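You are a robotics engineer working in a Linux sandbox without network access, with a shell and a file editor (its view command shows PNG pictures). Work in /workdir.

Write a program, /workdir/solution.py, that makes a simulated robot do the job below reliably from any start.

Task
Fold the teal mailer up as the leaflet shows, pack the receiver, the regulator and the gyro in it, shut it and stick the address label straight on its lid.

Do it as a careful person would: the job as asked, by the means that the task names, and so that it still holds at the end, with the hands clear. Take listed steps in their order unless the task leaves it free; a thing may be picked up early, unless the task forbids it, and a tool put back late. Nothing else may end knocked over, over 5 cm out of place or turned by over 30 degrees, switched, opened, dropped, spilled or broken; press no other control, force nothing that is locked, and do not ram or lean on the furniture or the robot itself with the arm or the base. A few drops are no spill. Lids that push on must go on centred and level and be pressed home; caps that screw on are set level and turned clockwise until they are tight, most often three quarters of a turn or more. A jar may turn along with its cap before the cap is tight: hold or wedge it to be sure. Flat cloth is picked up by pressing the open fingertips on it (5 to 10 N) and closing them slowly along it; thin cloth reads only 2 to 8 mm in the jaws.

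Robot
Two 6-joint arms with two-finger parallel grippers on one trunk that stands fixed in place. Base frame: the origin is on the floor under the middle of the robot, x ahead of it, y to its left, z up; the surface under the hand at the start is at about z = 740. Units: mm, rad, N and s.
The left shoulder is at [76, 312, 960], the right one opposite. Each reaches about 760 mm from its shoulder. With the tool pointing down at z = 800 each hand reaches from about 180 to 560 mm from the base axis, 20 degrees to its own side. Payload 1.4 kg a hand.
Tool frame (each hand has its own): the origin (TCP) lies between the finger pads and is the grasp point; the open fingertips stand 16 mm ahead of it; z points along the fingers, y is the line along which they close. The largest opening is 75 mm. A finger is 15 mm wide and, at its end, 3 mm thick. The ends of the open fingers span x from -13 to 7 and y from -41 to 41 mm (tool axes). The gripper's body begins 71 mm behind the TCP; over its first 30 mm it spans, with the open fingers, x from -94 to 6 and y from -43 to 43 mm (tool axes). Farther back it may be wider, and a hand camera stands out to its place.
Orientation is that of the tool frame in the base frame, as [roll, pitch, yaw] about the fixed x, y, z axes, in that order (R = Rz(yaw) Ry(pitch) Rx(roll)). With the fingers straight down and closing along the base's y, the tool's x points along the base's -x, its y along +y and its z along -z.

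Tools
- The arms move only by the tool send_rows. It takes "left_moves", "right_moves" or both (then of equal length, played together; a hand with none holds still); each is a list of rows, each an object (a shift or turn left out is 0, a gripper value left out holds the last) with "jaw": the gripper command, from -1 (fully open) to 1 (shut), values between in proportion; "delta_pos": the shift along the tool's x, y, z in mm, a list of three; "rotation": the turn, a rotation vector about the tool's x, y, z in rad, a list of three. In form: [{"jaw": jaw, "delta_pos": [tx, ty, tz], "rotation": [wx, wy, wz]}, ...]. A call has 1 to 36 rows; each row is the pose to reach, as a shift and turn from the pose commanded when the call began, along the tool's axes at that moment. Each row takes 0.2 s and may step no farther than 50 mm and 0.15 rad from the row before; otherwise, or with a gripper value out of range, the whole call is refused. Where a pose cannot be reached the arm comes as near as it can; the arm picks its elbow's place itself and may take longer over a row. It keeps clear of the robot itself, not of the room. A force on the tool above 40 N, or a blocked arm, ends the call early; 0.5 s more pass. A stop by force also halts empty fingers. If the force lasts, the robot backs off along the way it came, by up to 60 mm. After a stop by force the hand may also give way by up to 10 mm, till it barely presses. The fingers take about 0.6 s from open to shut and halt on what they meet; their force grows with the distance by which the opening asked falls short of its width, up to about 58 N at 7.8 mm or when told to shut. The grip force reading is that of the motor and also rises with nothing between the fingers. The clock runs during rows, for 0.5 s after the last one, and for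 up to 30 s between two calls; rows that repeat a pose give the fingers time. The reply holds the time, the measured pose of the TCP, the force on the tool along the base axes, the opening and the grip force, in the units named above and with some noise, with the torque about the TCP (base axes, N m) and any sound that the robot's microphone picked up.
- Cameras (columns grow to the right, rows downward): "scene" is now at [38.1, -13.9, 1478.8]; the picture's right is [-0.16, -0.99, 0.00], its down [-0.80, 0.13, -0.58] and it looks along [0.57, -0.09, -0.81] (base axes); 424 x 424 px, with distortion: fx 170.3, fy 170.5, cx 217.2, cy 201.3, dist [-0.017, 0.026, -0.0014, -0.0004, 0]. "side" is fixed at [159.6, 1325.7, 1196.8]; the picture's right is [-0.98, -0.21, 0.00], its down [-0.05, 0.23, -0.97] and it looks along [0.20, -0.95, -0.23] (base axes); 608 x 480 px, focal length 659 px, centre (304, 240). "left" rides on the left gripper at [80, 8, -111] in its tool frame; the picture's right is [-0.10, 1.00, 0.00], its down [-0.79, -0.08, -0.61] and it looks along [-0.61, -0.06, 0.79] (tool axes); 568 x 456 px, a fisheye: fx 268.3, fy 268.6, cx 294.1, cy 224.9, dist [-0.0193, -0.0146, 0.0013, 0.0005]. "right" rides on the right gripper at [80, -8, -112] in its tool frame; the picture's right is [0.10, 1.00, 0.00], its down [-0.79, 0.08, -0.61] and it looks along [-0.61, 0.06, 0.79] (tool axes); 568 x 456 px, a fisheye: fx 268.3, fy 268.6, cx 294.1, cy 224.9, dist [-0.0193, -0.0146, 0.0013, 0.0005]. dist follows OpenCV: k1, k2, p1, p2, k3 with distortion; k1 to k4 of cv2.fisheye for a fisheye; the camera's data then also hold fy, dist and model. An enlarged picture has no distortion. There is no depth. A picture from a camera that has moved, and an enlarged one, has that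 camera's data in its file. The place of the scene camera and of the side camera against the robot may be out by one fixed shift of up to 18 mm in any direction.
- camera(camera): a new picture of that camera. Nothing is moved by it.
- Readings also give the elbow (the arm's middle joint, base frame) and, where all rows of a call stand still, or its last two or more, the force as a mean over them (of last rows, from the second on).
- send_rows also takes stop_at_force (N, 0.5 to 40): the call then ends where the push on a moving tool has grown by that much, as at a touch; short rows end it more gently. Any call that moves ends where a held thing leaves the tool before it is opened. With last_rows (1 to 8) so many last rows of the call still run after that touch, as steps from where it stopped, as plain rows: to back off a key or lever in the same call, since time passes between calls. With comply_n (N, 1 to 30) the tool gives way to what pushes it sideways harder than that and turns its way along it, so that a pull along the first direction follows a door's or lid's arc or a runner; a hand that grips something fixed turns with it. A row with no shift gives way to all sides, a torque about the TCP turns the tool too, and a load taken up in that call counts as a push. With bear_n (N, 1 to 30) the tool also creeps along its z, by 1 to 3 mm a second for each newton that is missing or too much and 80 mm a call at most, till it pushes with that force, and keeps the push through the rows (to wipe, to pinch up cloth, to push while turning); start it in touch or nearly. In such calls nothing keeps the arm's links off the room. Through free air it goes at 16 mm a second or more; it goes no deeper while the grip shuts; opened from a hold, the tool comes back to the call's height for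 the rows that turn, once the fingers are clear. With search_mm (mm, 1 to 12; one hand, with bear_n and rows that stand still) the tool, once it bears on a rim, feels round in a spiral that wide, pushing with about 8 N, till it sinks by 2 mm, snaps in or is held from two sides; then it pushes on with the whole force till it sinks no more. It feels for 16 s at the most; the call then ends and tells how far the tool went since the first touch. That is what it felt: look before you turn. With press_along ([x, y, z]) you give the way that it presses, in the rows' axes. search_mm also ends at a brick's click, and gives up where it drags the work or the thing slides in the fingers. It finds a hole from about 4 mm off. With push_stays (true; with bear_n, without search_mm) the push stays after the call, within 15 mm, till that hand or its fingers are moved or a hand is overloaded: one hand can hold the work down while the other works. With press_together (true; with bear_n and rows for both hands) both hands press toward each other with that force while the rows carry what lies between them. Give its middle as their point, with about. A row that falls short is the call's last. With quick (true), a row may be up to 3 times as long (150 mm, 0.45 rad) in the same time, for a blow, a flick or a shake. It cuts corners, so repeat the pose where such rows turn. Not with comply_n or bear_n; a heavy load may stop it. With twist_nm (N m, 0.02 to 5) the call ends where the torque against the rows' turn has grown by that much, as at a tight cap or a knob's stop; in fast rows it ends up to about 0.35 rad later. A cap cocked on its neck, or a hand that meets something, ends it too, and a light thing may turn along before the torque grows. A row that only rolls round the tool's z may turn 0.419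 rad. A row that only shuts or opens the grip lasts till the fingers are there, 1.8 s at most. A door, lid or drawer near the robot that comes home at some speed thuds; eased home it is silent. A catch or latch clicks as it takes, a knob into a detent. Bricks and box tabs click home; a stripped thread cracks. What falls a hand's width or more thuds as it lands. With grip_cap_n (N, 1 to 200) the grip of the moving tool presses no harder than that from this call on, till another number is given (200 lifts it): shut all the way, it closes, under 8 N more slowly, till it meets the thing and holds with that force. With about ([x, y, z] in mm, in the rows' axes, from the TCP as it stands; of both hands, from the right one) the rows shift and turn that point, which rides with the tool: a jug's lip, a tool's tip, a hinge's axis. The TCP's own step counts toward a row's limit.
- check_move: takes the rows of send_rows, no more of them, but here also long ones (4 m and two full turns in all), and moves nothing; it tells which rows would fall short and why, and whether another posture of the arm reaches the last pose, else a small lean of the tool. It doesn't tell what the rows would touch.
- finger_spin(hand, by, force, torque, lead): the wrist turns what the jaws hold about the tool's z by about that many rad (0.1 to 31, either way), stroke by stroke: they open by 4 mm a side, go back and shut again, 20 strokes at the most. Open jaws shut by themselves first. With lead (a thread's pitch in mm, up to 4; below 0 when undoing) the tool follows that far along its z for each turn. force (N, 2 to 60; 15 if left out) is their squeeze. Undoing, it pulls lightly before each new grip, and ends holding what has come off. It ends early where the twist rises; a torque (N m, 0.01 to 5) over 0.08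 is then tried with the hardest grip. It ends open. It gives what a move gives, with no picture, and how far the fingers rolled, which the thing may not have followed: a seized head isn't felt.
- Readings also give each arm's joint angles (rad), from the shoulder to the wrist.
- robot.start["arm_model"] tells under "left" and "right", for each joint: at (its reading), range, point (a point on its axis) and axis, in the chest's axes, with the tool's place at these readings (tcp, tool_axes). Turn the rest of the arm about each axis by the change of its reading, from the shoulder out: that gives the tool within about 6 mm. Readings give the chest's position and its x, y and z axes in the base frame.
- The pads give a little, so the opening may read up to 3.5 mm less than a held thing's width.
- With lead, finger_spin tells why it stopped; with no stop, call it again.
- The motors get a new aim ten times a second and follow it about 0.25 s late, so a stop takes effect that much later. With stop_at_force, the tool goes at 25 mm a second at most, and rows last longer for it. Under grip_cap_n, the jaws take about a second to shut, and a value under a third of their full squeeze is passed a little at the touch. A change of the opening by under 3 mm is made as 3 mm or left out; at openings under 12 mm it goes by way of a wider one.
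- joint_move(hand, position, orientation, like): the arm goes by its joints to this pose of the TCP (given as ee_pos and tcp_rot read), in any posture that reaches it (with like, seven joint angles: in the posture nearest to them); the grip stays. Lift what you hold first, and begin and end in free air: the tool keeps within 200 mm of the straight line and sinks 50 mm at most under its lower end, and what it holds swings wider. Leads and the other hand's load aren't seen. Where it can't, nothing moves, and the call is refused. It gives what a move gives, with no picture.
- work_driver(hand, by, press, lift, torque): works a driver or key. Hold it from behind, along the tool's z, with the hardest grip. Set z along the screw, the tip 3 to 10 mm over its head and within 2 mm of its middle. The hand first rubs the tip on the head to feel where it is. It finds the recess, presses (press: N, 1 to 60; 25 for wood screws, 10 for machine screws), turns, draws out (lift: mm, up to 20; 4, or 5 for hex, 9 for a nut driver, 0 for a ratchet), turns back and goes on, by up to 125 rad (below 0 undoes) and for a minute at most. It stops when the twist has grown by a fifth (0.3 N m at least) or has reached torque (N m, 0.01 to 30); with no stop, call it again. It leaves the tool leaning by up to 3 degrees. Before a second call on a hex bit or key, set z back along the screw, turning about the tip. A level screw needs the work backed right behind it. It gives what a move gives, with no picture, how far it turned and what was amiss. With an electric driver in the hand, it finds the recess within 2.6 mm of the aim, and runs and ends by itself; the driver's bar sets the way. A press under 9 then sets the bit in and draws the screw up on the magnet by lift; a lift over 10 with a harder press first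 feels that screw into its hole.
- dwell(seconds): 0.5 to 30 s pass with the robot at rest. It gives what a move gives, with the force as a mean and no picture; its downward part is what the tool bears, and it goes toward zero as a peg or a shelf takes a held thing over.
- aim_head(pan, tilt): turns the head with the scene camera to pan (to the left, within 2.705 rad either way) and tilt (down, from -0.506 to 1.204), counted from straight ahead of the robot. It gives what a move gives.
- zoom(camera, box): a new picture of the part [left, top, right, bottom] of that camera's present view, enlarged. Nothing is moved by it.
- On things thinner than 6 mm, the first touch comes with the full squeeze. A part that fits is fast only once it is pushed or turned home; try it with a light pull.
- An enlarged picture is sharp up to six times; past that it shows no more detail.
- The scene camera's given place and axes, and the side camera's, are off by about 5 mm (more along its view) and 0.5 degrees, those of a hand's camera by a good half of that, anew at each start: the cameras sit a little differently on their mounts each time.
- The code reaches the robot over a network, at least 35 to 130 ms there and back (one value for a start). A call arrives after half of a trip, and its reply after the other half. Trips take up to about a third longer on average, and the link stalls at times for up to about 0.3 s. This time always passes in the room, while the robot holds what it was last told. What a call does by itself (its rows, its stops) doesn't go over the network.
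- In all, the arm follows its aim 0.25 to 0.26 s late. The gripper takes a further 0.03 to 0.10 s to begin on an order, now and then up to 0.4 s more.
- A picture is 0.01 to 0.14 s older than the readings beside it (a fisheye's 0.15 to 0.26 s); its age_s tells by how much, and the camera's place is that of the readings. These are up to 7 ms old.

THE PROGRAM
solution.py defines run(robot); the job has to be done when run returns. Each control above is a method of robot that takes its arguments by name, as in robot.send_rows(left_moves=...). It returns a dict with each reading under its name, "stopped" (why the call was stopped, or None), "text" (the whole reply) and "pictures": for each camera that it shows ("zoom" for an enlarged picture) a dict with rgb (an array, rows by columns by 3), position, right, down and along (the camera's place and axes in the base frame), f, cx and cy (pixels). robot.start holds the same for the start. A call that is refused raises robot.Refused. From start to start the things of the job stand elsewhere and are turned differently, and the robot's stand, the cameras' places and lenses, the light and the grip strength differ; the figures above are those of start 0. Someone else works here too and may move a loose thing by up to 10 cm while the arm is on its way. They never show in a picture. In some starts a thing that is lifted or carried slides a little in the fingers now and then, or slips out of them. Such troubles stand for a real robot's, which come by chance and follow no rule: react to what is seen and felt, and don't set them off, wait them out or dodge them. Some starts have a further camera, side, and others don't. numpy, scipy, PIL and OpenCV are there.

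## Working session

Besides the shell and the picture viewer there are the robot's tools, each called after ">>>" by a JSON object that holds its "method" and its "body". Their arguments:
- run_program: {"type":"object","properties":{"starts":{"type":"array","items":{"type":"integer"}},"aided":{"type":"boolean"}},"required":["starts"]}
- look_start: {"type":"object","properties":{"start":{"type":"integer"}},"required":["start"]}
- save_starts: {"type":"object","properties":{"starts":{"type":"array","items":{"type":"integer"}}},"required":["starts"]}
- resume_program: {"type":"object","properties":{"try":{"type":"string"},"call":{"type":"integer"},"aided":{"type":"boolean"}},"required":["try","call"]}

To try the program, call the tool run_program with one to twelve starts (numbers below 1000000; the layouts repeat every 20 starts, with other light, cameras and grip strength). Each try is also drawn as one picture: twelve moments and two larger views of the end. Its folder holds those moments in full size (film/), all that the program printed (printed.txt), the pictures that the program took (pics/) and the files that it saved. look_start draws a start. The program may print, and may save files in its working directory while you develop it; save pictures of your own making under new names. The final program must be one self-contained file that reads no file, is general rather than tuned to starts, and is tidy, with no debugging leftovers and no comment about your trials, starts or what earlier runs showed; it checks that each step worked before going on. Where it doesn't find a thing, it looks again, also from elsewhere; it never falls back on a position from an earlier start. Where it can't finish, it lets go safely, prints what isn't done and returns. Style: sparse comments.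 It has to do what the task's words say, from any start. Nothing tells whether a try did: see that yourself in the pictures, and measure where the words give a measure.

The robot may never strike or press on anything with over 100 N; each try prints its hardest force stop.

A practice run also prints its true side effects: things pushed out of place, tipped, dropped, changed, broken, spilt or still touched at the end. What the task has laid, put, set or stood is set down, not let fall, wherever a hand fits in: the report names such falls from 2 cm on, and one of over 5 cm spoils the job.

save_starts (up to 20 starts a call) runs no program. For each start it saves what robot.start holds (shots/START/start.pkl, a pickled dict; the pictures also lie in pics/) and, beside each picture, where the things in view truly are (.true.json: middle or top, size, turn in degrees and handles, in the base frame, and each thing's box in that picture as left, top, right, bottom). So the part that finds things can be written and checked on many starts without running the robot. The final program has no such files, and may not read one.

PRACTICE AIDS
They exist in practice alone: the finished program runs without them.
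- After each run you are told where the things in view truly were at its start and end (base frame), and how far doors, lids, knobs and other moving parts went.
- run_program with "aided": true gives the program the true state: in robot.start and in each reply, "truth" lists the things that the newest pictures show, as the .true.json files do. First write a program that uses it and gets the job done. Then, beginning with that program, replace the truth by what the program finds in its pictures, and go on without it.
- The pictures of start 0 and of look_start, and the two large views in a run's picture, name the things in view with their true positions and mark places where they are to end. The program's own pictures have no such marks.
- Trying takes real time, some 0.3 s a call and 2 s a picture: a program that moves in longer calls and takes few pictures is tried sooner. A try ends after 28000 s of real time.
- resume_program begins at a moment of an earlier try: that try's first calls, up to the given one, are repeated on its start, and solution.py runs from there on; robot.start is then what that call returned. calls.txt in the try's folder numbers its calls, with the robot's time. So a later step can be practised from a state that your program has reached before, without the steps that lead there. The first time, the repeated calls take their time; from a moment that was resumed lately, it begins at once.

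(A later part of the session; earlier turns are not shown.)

View /workdir/pics/a.png

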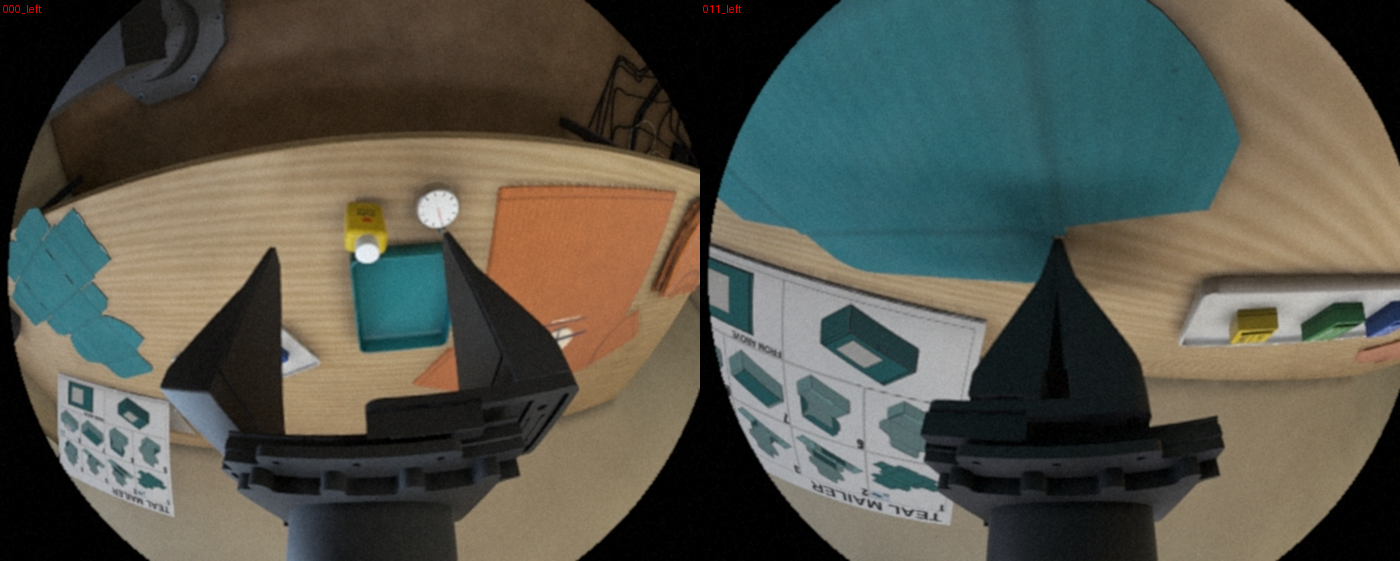

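```bash
cd /workdir && ls && ls dev runs && wc -l dev/*.py && cat mk
```

```text
__pycache__
dev
dump.py
dump2.py
mk
mont
pics
runs
shots
solution.py
start0
dev:
box.py
cal.py
core.py
devlib.py
e.py
e1.py
e2.py
e3.py
e4.py
e5.py
e6.py
geo.py
lib0.py
mkcal.py
ortho.py
pnp.pkl
pnp.py
steps.py
t1.py
t2.py
t3.py
t4.py
t5.py
t6.py
t7.py
t8.py
t9.py

runs:
002_start0
003_start7
004_start7
005_start0
006_start0
007_start12
008_start12
008_start18
009_start12
010_start12
011_start12
012_start12
013_start12
014_start12
015_start12
016_start12
017_start12
018_start12
019_start12
020_start12
   51 dev/box.py
    1 dev/cal.py
  271 dev/core.py
   43 dev/devlib.py
    8 dev/e.py
   22 dev/e1.py
   17 dev/e2.py
   39 dev/e3.py
   14 dev/e4.py
   37 dev/e5.py
   26 dev/e6.py
   62 dev/geo.py
   98 dev/lib0.py
   18 dev/mkcal.py
   15 dev/ortho.py
   84 dev/pnp.py
  125 dev/steps.py
   13 dev/t1.py
   43 dev/t2.py
   31 dev/t3.py
   48 dev/t4.py
   25 dev/t5.py
   17 dev/t6.py
   11 dev/t7.py
   16 dev/t8.py
   15 dev/t9.py
 1150 total
#!/bin/bash
# mk exp.py [run call]
cd /workdir; { cat dev/core.py dev/box.py dev/cal.py; if [ -n "$2" ]; then echo "STATE = '$(base64 -w0 runs/$(printf %03d $2)_*/state$3.pkl)'"; else echo "STATE = None"; fi; cat dev/devlib.py dev/steps.py $1; } > solution.py; python3 -m py_compile solution.py
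```

```bash
cd /workdir && cat dev/core.py dev/box.py
```

```text
import numpy as np
import cv2
from scipy.ndimage import map_coordinates
from scipy.optimize import least_squares
from scipy.spatial.transform import Rotation

HANDS = ('right', 'left')
SIGN = {'right': 1, 'left': -1}
TABLE = 740.0
TIP = np.array([0.0, 0.0, 16.0])


def V(*v):
    return np.array(v, float)


def unit(v):
    v = np.asarray(v, float)
    return v / np.linalg.norm(v, axis=-1, keepdims=True)


def rx(a):
    c, s = np.cos(a), np.sin(a)
    return np.array([[1, 0, 0], [0, c, -s], [0, s, c]])


def ry(a):
    c, s = np.cos(a), np.sin(a)
    return np.array([[c, 0, s], [0, 1, 0], [-s, 0, c]])


def rz(a):
    c, s = np.cos(a), np.sin(a)
    return np.array([[c, -s, 0], [s, c, 0], [0, 0, 1]])


def turn(w):
    return cv2.Rodrigues(np.array(w, float))[0]


def turn_of(R):
    return Rotation.from_matrix(R).as_rotvec()


def ori(z, x):
    """The tool's axes, from where its fingers point and the side its camera is on."""
    z = unit(z)
    x = unit(np.asarray(x, float) - z * np.dot(x, z))
    return np.stack([x, np.cross(z, x), z], 1)


def cosd(a):
    return np.cos(np.radians(a))


def sind(a):
    return np.sin(np.radians(a))


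# ---------------------------------------------------------------- arms

class Arm:
    """Kinematics of one arm, and the map between its readings and its true pose."""
    UPPER, FORE, BEND, WRIST, FLANGE = 264.0, 252.4, 0.24, 74.0, V(44, 0, 166.3)
    LOW = V(-2.583, -1.535, 0.30, -1.535, 0.035, -2.059)
    HIGH = V(3.019, 2.059, 3.054, 1.535, 3.106, 2.059)
    FRICTION = np.radians([0.2, 0.7, 0.42, 0.28, 0.42, 0.38])
    STIFF = V(80, 80, 80, 11, 11, 11) * 1000
    # joint offsets, base shift, base tilt, camera shift, camera turn
    SPREAD = np.r_[[0.04] * 6, [4.0] * 3, [0.006] * 3, [3.0] * 3, [0.004] * 3]

    def __init__(self, hand):
        self.hand, self.sign = hand, SIGN[hand]
        self.root = V(60, -300 * self.sign, 960)
        self.cal = np.zeros(18)
        self.slack = np.zeros(6)
        self.trim = np.zeros(6)
        self.push = np.zeros(3)
        self.sent = self.goal = self.drive = self.q = None

    def fk(self, q, links=False):
        R = rz(self.sign * q[0])
        shoulder = self.root + R[:, 0] * 20
        elbow = shoulder + R @ V(np.sin(q[1]), 0, np.cos(q[1])) * self.UPPER
        a = q[1] + q[2] - self.BEND
        wrist = elbow + R @ V(np.sin(a), 0, np.cos(a)) * self.FORE
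        R = R @ ry(q[1] + q[2] + q[3])
        hub, motor = wrist + R[:, 2] * self.WRIST, R[:, 0]
        R = R @ rx(self.sign * (q[4] - np.pi / 2)) @ rz(self.sign * q[5])
        p = hub + R @ self.FLANGE
        return (p, R, shoulder, elbow, wrist, hub, motor) if links else (p, R)

    def ik(self, p, R):
        """Joint angles for a pose, and how far they stay from their ends (rad)."""
        w = p - R @ self.FLANGE - self.root
        yaw = np.arctan2(w[1], w[0])
        Q = rz(-yaw) @ R
        pitch = np.arctan2(Q[0, 2], Q[2, 2]) % (2 * np.pi)
        Q = ry(-pitch) @ Q
        swing = np.arctan2(-Q[1, 2], Q[2, 2])
        Q = rx(-swing) @ Q
        u = np.hypot(w[0], w[1]) - 20 - self.WRIST * np.sin(pitch)
        v = w[2] - self.WRIST * np.cos(pitch)
        c = (u * u + v * v - self.UPPER ** 2 - self.FORE ** 2) / (2 * self.UPPER * self.FORE)
        e = np.arccos(np.clip(c, -1, 1))
        lift = np.arctan2(u, v) - np.arctan2(self.FORE * np.sin(e), self.UPPER + self.FORE * np.cos(e))
        q = V(self.sign * yaw, lift, e + self.BEND, pitch - lift - e - self.BEND,
              np.pi / 2 + self.sign * swing, self.sign * np.arctan2(Q[1, 0], Q[0, 0]))
        return q, min((q - self.LOW).min(), (self.HIGH - q).min()) - max(c - 1, 0) * 2

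    def jacobian(self, q):
        """How the fingertips move with each joint."""
        p, R, shoulder, elbow, wrist, hub, motor = self.fk(q, True)
        across = rz(self.sign * q[0])[:, 1]
        axes = np.array([V(0, 0, self.sign), across, across, across, motor * self.sign, R[:, 2] * self.sign])
        return np.cross(axes, p + R @ TIP - np.array([self.root, shoulder, elbow, wrist, hub, hub])).T

    def true(self, q, cal=None):
        cal = self.cal if cal is None else cal
        p, R = self.fk(q + cal[:6])
        B = turn(cal[9:12])
        return self.root + cal[6:9] + B @ (p - self.root), B @ R

    def solve(self, p, R):
        """The readings at which the tool truly has this pose."""
        B = turn(self.cal[9:12])
        q, _ = self.ik(self.root + B.T @ (p - self.root - self.cal[6:9]), B.T @ R)
        q = q - self.cal[:6]
        return q, min((q - self.LOW).min(), (self.HIGH - q).min())


def project(cam, P):
    d = (np.asarray(P, float) - cam['p']) @ cam['R']
    x, y, z = d[..., 0], d[..., 1], d[..., 2]
    k = cam['dist']
    if cam['fisheye']:
        r = np.hypot(x, y) + 1e-9
        t = np.arctan2(r, z)
        s = np.minimum(t, 1.5) ** 2
        t = t * (1 + s * (k[0] + s * (k[1] + s * (k[2] + s * k[3]))))
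        x, y = x * t / r, y * t / r
    else:
        z = np.maximum(z, 1e-3)
        x, y = x / z, y / z
        if k is not None:
            s = np.minimum(x * x + y * y, 4)
            g = 1 + s * (k[0] + s * (k[1] + s * k[4]))
            x, y = (x * g + 2 * k[2] * x * y + k[3] * (s + 2 * x * x),
                    y * g + k[2] * (s + 2 * y * y) + 2 * k[3] * x * y)
    return np.stack([cam['cx'] + cam['f'] * x, cam['cy'] + cam['fy'] * y], -1)


def camera_of(pic):
    R = Rotation.from_matrix(np.stack([pic['right'], pic['down'], pic['along']], 1)).as_matrix()
    return dict(rgb=np.asarray(pic['rgb']), p=V(*pic['position']), R=R, f=pic['f'], fy=pic.get('fy', pic['f']),
                cx=pic['cx'], cy=pic['cy'], dist=pic.get('dist'), fisheye=pic.get('model') == 'fisheye')


class Motion:
    """Moves both hands along paths of true poses."""

    def __init__(self, robot):
        self.robot = robot
        self.arm = {h: Arm(h) for h in HANDS}
        self.note(robot.start)
        for h in HANDS:
            self.resync(h)

    def note(self, reply):
        if 'left_ee_pos' in reply:
            self.reply = reply
            for h, arm in self.arm.items():
                arm.read = (V(*reply[h + '_ee_pos']), Rotation.from_euler('xyz', reply[h + '_tcp_rot']).as_matrix())
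                arm.q = arm.ik(*arm.read)[0]
        return reply

    def call(self, name, **args):
        return self.note(getattr(self.robot, name)(**args))

    def resync(self, h):
        arm = self.arm[h]
        arm.sent, arm.goal, arm.drive = arm.read, arm.q, arm.q
        arm.slack, arm.trim, arm.push = np.zeros(6), np.zeros(6), np.zeros(3)

    def pose(self, h):
        """True pose of the fingertips."""
        p, R = self.arm[h].true(self.arm[h].q)
        return p + R @ TIP, R

    def aim(self, h):
        p, R = self.arm[h].true(self.arm[h].goal)
        return p + R @ TIP, R

    def width(self, h):
        return self.reply[h + '_gripper_width']

    def move(self, paths, speed=200.0, rate=0.6, **extra):
        """paths: for each hand a list of (fingertip place, axes, jaw, force); None keeps a value."""
        at = {h: (*self.aim(h), self.arm[h].push) for h in paths}
        steps = {h: [] for h in paths}
        for k in range(max(len(w) for w in paths.values())):
            legs, n = {}, 1
            for h, way in paths.items():
                p, R, jaw, F = (*way[min(k, len(way) - 1)], None, None, None)[:4]
                p, R, F = (old if new is None else np.asarray(new, float) for old, new in zip(at[h], (p, R, F)))
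                spin = turn_of(at[h][1].T @ R)
                legs[h] = (p, R, F, spin, jaw)
                n = max(n, np.linalg.norm(p - at[h][0]) / (0.2 * speed), np.linalg.norm(spin) / (0.2 * rate),
                        np.linalg.norm(F - at[h][2]) / 2)
            n = int(np.ceil(n - 1e-6))
            for h, (p, R, F, spin, jaw) in legs.items():
                p0, R0, F0 = at[h]
                for t in np.arange(1, n + 1) / n:
                    Q = R0 @ turn(spin * t)
                    q, _ = self.arm[h].solve(p0 + (p - p0) * t - Q @ TIP, Q)
                    steps[h].append((q, jaw, F0 + (F - F0) * t))
                at[h] = (p, R, F)
        return self.play(steps, **extra)

    def travel(self, goals, speed=250.0):
        """Goes by the joints, through free air, to these poses (fingertip place, axes, jaw)."""
        ends = {h: self.arm[h].solve(p - R @ TIP, R)[0] for h, (p, R, _) in goals.items()}
        n = 1
        for h, q in ends.items():
            way = [self.arm[h].fk(u) for u in np.linspace(self.arm[h].goal, q, 21)]
            for (p0, R0), (p1, R1) in zip(way, way[1:]):
                n = max(n, 20 * np.linalg.norm(p1 - p0) / (0.2 * min(speed, 200)), 20 * np.linalg.norm(turn_of(R0.T @ R1)) / 0.11)
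        n = int(np.ceil(n)) + 1
        return self.play({h: [(u, goals[h][2], np.zeros(3)) for u in np.linspace(self.arm[h].goal, q, n + 1)[1:]]
                          for h, q in ends.items()})

    def settle(self, *hands):
        """Takes up the sag of arms that stand in free air."""
        for h in hands:
            arm = self.arm[h]
            arm.trim = np.clip(arm.trim + 0.7 * (arm.goal - arm.q), -0.02, 0.02)

    def drives(self, h, seq):
        """Joint commands that make up for friction and give the force asked at the fingertips."""
        arm = self.arm[h]
        out = [(arm.ik(*arm.sent)[0], None)]
        for q, jaw, force in seq:
            drive = q + arm.jacobian(q).T @ force / arm.STIFF
            arm.slack = np.clip(arm.slack + (drive - arm.drive) / 0.004, -1, 1)
            arm.goal, arm.drive, arm.push = q, drive, force
            out.append((np.clip(drive + arm.slack * arm.FRICTION + arm.trim, arm.LOW + 0.003, arm.HIGH - 0.003), jaw))
        return out

    def play(self, steps, **extra):
        drives = {h: self.drives(h, seq) for h, seq in steps.items()}
        poses = {h: [] for h in steps}
        for k in range(1, len(next(iter(drives.values())))):
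            ends = [(self.arm[h].fk(d[k - 1][0]), self.arm[h].fk(d[k][0])) for h, d in drives.items()]
            n = 1 + int(max(max(np.linalg.norm(b[0] - a[0]) / 46, np.linalg.norm(turn_of(a[1].T @ b[1])) / 0.14) for a, b in ends))
            for h, d in drives.items():
                poses[h] += [(*self.arm[h].fk(q), d[k][1]) for q in np.linspace(d[k - 1][0], d[k][0], n + 1)[1:]]
        for first in range(0, len(next(iter(poses.values()))), 36):
            args = {}
            for h, seq in poses.items():
                p0, R0 = self.arm[h].sent
                args[h + '_moves'] = [{'delta_pos': (R0.T @ (p - p0)).tolist(), 'rotation': turn_of(R0.T @ R).tolist(),
                                       **({} if jaw is None else {'jaw': float(jaw)})} for p, R, jaw in seq[first:first + 36]]
                self.arm[h].sent = seq[first:first + 36][-1][:2]
            reply = self.call('send_rows', **args, **extra)
            if reply['stopped'] or 'hand out of reach' in reply['text']:
                for h in steps:
                    self.resync(h)
                return False
        return True


# ---------------------------------------------------------------- the mailer
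# Its frame: the middle of the base on the table, x along it to the right, y toward the lid.

CARD = 3.0
FRONT, SIDE, EAR, LID, TUCK, WING, TOP, INNER = 56.5, 93.2, 90.0, 119.1, 228.4, 83.0, 156.3, 163.05


def both(half):
    return half + [(-x, y) for x, y in half[::-1]]


def make_panels():
    """For each panel: its parent, a point of its crease, the way it extends, its flat outline."""
    ear = [(90, 60), (138.6, 60), (142.2, 63.5), (142.2, 101.5), (117.4, 115.4), (90, 117.5)]
    wing = [(83, 121.5), (95, 125), (108, 132), (121, 145.3), (135.4, 167.8), (135.4, 203), (83, 221.7)]
    panels = {
        'base': (None, (0, 0), (0, 1), both([(SIDE, -FRONT), (SIDE, FRONT)])),
        'front': ('base', (0, -FRONT), (0, -1), both([(4, -109), (10, -114), (11, -119.3), (90, -119.3), (90, -FRONT)])),
        'back': ('base', (0, FRONT), (0, 1), both([(90, FRONT), (90, LID)])),
        'lid': ('back', (0, LID), (0, 1), both([(82.7, LID), (82.7, TUCK)])),
        'tuck': ('lid', (0, TUCK), (0, 1), both([(77, TUCK), (77, 266), (74.5, 275), (67, 282.5), (58, 285)]))}
    for s, tag in ((1, '+'), (-1, '-')):
        for name, parent, at, outline in (
                ('front ear', 'front', EAR, [(x, -y) for x, y in ear[::-1]]), ('back ear', 'back', EAR, ear),
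                ('wing', 'lid', WING, wing),
                ('outer', 'base', SIDE, [(SIDE, -56.8), (TOP, -56.8), (TOP, 56.8), (SIDE, 56.8)]),
                ('top', 'outer' + tag, TOP, [(TOP, -53.3), (INNER, -53.3), (INNER, 53.3), (TOP, 53.3)]),
                ('inner', 'top' + tag, INNER, [(INNER, -53.3), (224, -50.7), (224, 50.7), (INNER, 53.3)])):
            panels[name + tag] = (parent, (s * at, 0), (s, 0), [(s * x, y) for x, y in outline[::s]])
    return panels


PANELS = make_panels()


def fold(angles):
    """For each panel the turn and shift that take its flat points to their places."""
    frames = {}
    for name, (parent, at, way, _) in PANELS.items():
        R, t = frames.get(parent, (np.eye(3), np.zeros(3)))
        Q = turn(V(way[1], -way[0], 0) * np.radians(angles.get(name, 0)))
        c = V(*at, CARD / 2)
        frames[name] = (R @ Q, t + R @ (c - Q @ c))
    return frames


def folded(panel, point, angles):
    R, t = fold(angles)[panel]
    return R @ V(*point) + t
```

```bash
cd /workdir && cat dev/devlib.py dev/steps.py dev/e.py dev/cal.py
```

```text
import pickle, base64
np.set_printoptions(precision=1, suppress=True, linewidth=200)
SHORT = {'front wall':'F','back wall':'B','lid':'L','right outer wall':'Ro','right wall top':'Rt','right inner wall':'Ri','left outer wall':'Lo','left wall top':'Lt','left inner wall':'Li','right front ear':'Rfe','left front ear':'Lfe','right back ear':'Rbe','left back ear':'Lbe','right lid wing':'Rw','left lid wing':'Lw','tuck flap':'T'}
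class Base(Motion):
    def __init__(s, robot):
        s.log = []; s.T = {}; s.n = 0
        super().__init__(robot)
        if STATE:
            st = pickle.loads(base64.b64decode(STATE))
            for h in HANDS: s.arm[h].__dict__.update(st['arm'][h])
            s.O, s.M, s.cams, s.n = st['O'], st['M'], st['cams'], st['n']
        else:
            s.frame(); s.cams = {k: camera_of(v) for k, v in robot.start['pictures'].items()}
            for c in s.cams.values(): c.pop('rgb')
            key = tuple(s.T['teal mailer']['centre'][:2])
            for h in HANDS:
                if key in CAL: s.arm[h].cal = V(*CAL[key][h])
    def mark(s):
        pickle.dump(dict(arm={h: s.arm[h].__dict__ for h in HANDS}, O=s.O, M=s.M, cams=s.cams, n=s.n), open(f'state{s.n}.pkl', 'wb')); print('MARK', s.n)
    def note(s, r):
        for t in r.get('truth', []): s.T[t['name'].replace('teal mailer ', '')] = t
        return super().note(r)
    def call(s, name, **k):
        r = super().call(name, **k); s.n += 1; s.log.append((name, k, r))
        e = ' | '.join(l for l in r['text'].split('\n') if not l.startswith(('left_', 'right_', 'clock', 'chest', 'head', 'left joints allow', 'right joints allow', 'stops so far')))
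        if e and name not in ('zoom', 'camera'): print(f'[{s.n}]  !', e[:250])
        return r
    def frame(s):
        m = s.T['teal mailer']; s.O = V(m['centre'][0], m['centre'][1], 740); s.M = rz(np.radians(m['yaw']))
    def tip(s, sd, k=0): return V(sd,1,1)*(s.M.T@(s.aim(HANDS[::sd][k])[0]-s.O))
    def st(s, sd, tag='', both=False):
        tr = {t['name'].replace('teal mailer ', ''): t for t in s.reply.get('truth', [])}
        m = tr.get('teal mailer'); S = V(sd,1,1); I = lambda v: ','.join(f'{x:.0f}' for x in np.round(v)+0.)
        mm = '' if m is None else f"box {I(s.M.T@(V(*m['centre'])-s.O))} {m['yaw']-np.degrees(np.arctan2(s.M[1,0], s.M[0,0])):.0f}" + (f" t{m['tilt']}" if m['tilt'] else '')
        o = ''
        for h in HANDS[::sd][:1+both]:
            o += f" {h[0]} {I(S*(s.M.T@(s.pose(h)[0]-s.O)))} d {I(S*(s.M.T@(s.aim(h)[0]-s.pose(h)[0])))} F {I(S*(s.M.T@V(*s.reply[h+'_force'])))}" + (f" w{s.width(h):.0f}" if s.width(h) > 1 else '')
        print(f'[{s.n}]', tag, o, mm, ' '.join(f"{SHORT.get(n, n)}={t['now']:.0f}" for n, t in tr.items() if 'now' in t and abs(t['now']) > 1.5))
    def lk(s, cam, P, half):
        c = s.cams[cam]; u = project(c, s.O+s.M@V(*P)); half *= c['f']/np.linalg.norm(s.O+s.M@V(*P)-c['p'])
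        return s.call('zoom', camera=cam, box=[float(u[0]-half), float(u[1]-half), float(u[0]+half), float(u[1]+half)])
    def cam(s, c): return s.call('camera', camera=c)
    def save(s): s.mark(); pickle.dump(s.log, open('log.pkl', 'wb'))
# ---------------------------------------------------------------- the job
# Steps are written for the right hand at work and the left one holding; s = -1 mirrors them.

SHUT, OPEN = 1.0, -1.0
UP = V(0, 0, 1)


def jaw_for(width):
    return 1 - width / 37.5


def at(p=None, R=None, jaw=None, F=None):
    return p, R, jaw, F


def corner(R, way):
    """From the middle of the shut fingertips to their corner that lies farthest this way."""
    return R @ (np.tanh(8 * (R.T @ V(*way))) * V(6.5, 3, 0))


class Job(Base):
    def hands(self, s):
        return HANDS[::s]

    def world(self, s, point):
        p, R, jaw, F = (*point, None, None, None)[:4]
        M = self.M * V(s, 1, 1)
        return (None if p is None else self.O + M @ V(*p), None if R is None else M @ R * V(1, s, 1), jaw,
                None if F is None else M @ V(*F))

    def go(self, s, work=None, hold=None, speed=150.0, rate=0.55, **extra):
        paths = {h: [self.world(s, w) for w in (way if isinstance(way, list) else [way])]
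                 for h, way in zip(self.hands(s), (work, hold)) if way is not None}
        return self.move(paths, speed, rate, **extra)

    def fly(self, s, work=None, hold=None):
        return self.travel({h: self.world(s, w)[:3] for h, w in zip(self.hands(s), (work, hold)) if w is not None})

    def margin(self, s, point):
        p, R = self.world(s, point)[:2]
        return self.arm[self.hands(s)[0]].solve(p - R @ TIP, R)[1]

    def land(self, s, work=None, hold=None, height=120):
        """Brings shut fingertips from above down on these points (place, axes), gently."""
        def over(w, z):
            return None if w is None else at(V(*w[0]) - corner(w[1], -UP) + UP * z, w[1], SHUT)
        self.fly(s, over(work, height), over(hold, height))
        self.go(s, over(work, 14), over(hold, 14))
        self.settle(*[h for h, w in zip(self.hands(s), (work, hold)) if w is not None])
        self.go(s, over(work, -1), over(hold, -1), speed=12)

    def rise(self, *hands, by=110):
        self.move({h: [at(F=np.zeros(3)), at(self.aim(h)[0] + UP * by)] for h in hands})

    def lift_lid(self):
        R = ori((-0.14, 0.58, -1), (0, -1, 0))
        s = max((1, -1), key=lambda s: self.margin(s, ((80, 238, 0), R)))
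        self.land(s, ((87, 238, 0), R), ((0, 8, CARD), ori((0.55, 0.27, -1), (-1, -0.3, 0))))
        self.go(s, hold=at(F=(0, 0, -28)))
        self.st(s, 'down')  #D
        lead = V(3, 0, 0) - corner(R, -UP)
        self.go(s, at(F=(0, 0, -1.5)))
        self.st(s, 'table')  #D
        self.go(s, [at(V(77, 238, -1) + lead, F=(-1.5, 0, -1.5))], speed=8)
        self.st(s, 'slide')  #D
        self.go(s, [at(F=(-3, 0, -1.5))], speed=8)
        self.st(s, 'slide')  #D
        self.cam(self.hands(s)[0])  #D
        self.go(s, [at(F=(-4.5, 0, -1.5))], speed=8)
        self.st(s, 'edge')  #D
        for a in (2, 5, 10, 15, 20, 28, 36):
            self.go(s, at(folded('tuck', (77, 238, 0), {'back': a, 'lid': min(a / 2, 5)}) + lead, F=(-4.5, 0, min(a / 5, 1))), speed=25)
            self.st(s, a)  #D
        self.go(s, [at(F=(0, 0, 0)), at(self.tip(s) + V(25, 0, 10))], speed=40)
        self.st(s, 'free')  #D
        return s

    def wing_arc(self, *angles):
        return [at(folded('wing+', (120, 180, -np.interp(a, (15, 90, 150, 180), (22, 10, 5, 3))), {'back': a})) for a in angles]

    def raise_back(self, s):
        R = ori((-1, 0.25, -1), (0, -1, 0))
        self.go(s, [at((160, 200, 120), R), at((160, 182, 10))])
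        self.go(s, at((122, 182, 9)), speed=40)
        self.st(s, 'under')  #D
        for a in (30, 50, 70, 90):
            self.go(s, self.wing_arc(a - 10, a), speed=60)
            self.st(s, a)  #D
        self.go(s, self.wing_arc(75, 60, 45, 35), speed=80)
        self.go(s, at(self.tip(s) + V(50, 0, 10)))
        self.rise(*HANDS)
        self.st(s, 'free')  #D

    def drag(self, O, M):
        R = ori((-0.3, 0.25, -1), (1, -0.3, 0))
        L = ori((0.3, 0.25, -1), (-1, -0.3, 0))
        self.land(1, ((135, 35, CARD), R), ((-135, 35, CARD), L))
        self.go(1, at(F=(0, 0, -4)), at(F=(0, 0, -4)))
        self.st(1, 'down')  #D
        paths = {}
        for h in HANDS:
            p, Q = self.aim(h)
            goal = O + M @ self.M.T @ (p - self.O)
            F = 1.5 * unit(goal - p) - 4 * UP
            paths[h] = [at(F=F), at(goal, M @ self.M.T @ Q), at(F=-4 * UP)]
        self.move(paths, speed=30)
        self.st(1, 'dragged')  #D
        self.rise(*HANDS)

    def crease_back(self, s):
        R = ori((-1, 0.25, -1), (0, -1, 0))
        start = self.wing_arc(32)[0][0]
        self.fly(s, at(start + V(50, 0, 90), R, SHUT))
        self.land(s, hold=((-190, 0, CARD), ori((0.4, 0.1, -1), (-0.3, -1, 0))))
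        self.go(s, hold=at(F=(0, 0, -25)))
        self.go(s, [at(start + V(45, 0, 0)), at(start)], speed=80)
        for a in (60, 90, 120, 150, 170, 178):
            self.go(s, self.wing_arc(a - 20, a - 10, a) if a < 170 else self.wing_arc(a - 5, a), speed=60 if a < 170 else 25)
            self.st(s, a)  #D
        self.lk('scene', (0, 0, 30), 260)  #D
        self.go(s, self.wing_arc(160, 140, 120, 100, 85, 75), speed=80)
        self.go(s, at(self.tip(s) + V(50, 0, 10)))
        self.st(s, 'free')  #D


def run(robot):
    b = Job(robot)
    b.lk('scene', (0,200,0), 150)
    s = b.lift_lid(); b.mark()
    b.raise_back(s); b.mark()
    b.drag(V(395,0,740), rz(-np.pi/2)); b.st(1); b.frame(); b.mark()
    b.crease_back(1)
    b.save()
CAL = {(411.0, -11.0): {'right': [0.0008, 0.01148, 0.00837, -0.03124, 0.00302, -0.01464, -4.59955, 0.11589, -0.26241, 0.00281, -0.01384, 2e-05, 1.34242, 0.73727, -2.49785, 0.00238, -0.00402, -0.0002], 'left': [-0.00039, 0.01224, 0.00276, -0.0532, 0.00367, 0.02911, -12.75252, 1.85851, -0.01804, -0.0022, -0.01505, 1e-05, -0.51115, 0.9101, 3.50931, -0.00337, 0.00496, -0.00036]}, (311.0, -14.0): {'right': [0.00931, 0.00351, 0.0086, 0.05354, 0.03232, 0.00409, 14.34997, 2.37398, -4.30891, 0.00384, -0.01067, 0.00021, -1.09736, 4.05773, -1.59504, 0.0054, -0.00078, -0.00028], 'left': [-0.00404, 0.01447, 0.01053, 0.00871, -0.02895, 0.07699, 5.99885, 6.58538, -1.35213, 0.00122, -0.019, 9e-05, -3.37281, -0.90681, -2.31684, 0.00171, -0.00273, -0.0007]}}
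```

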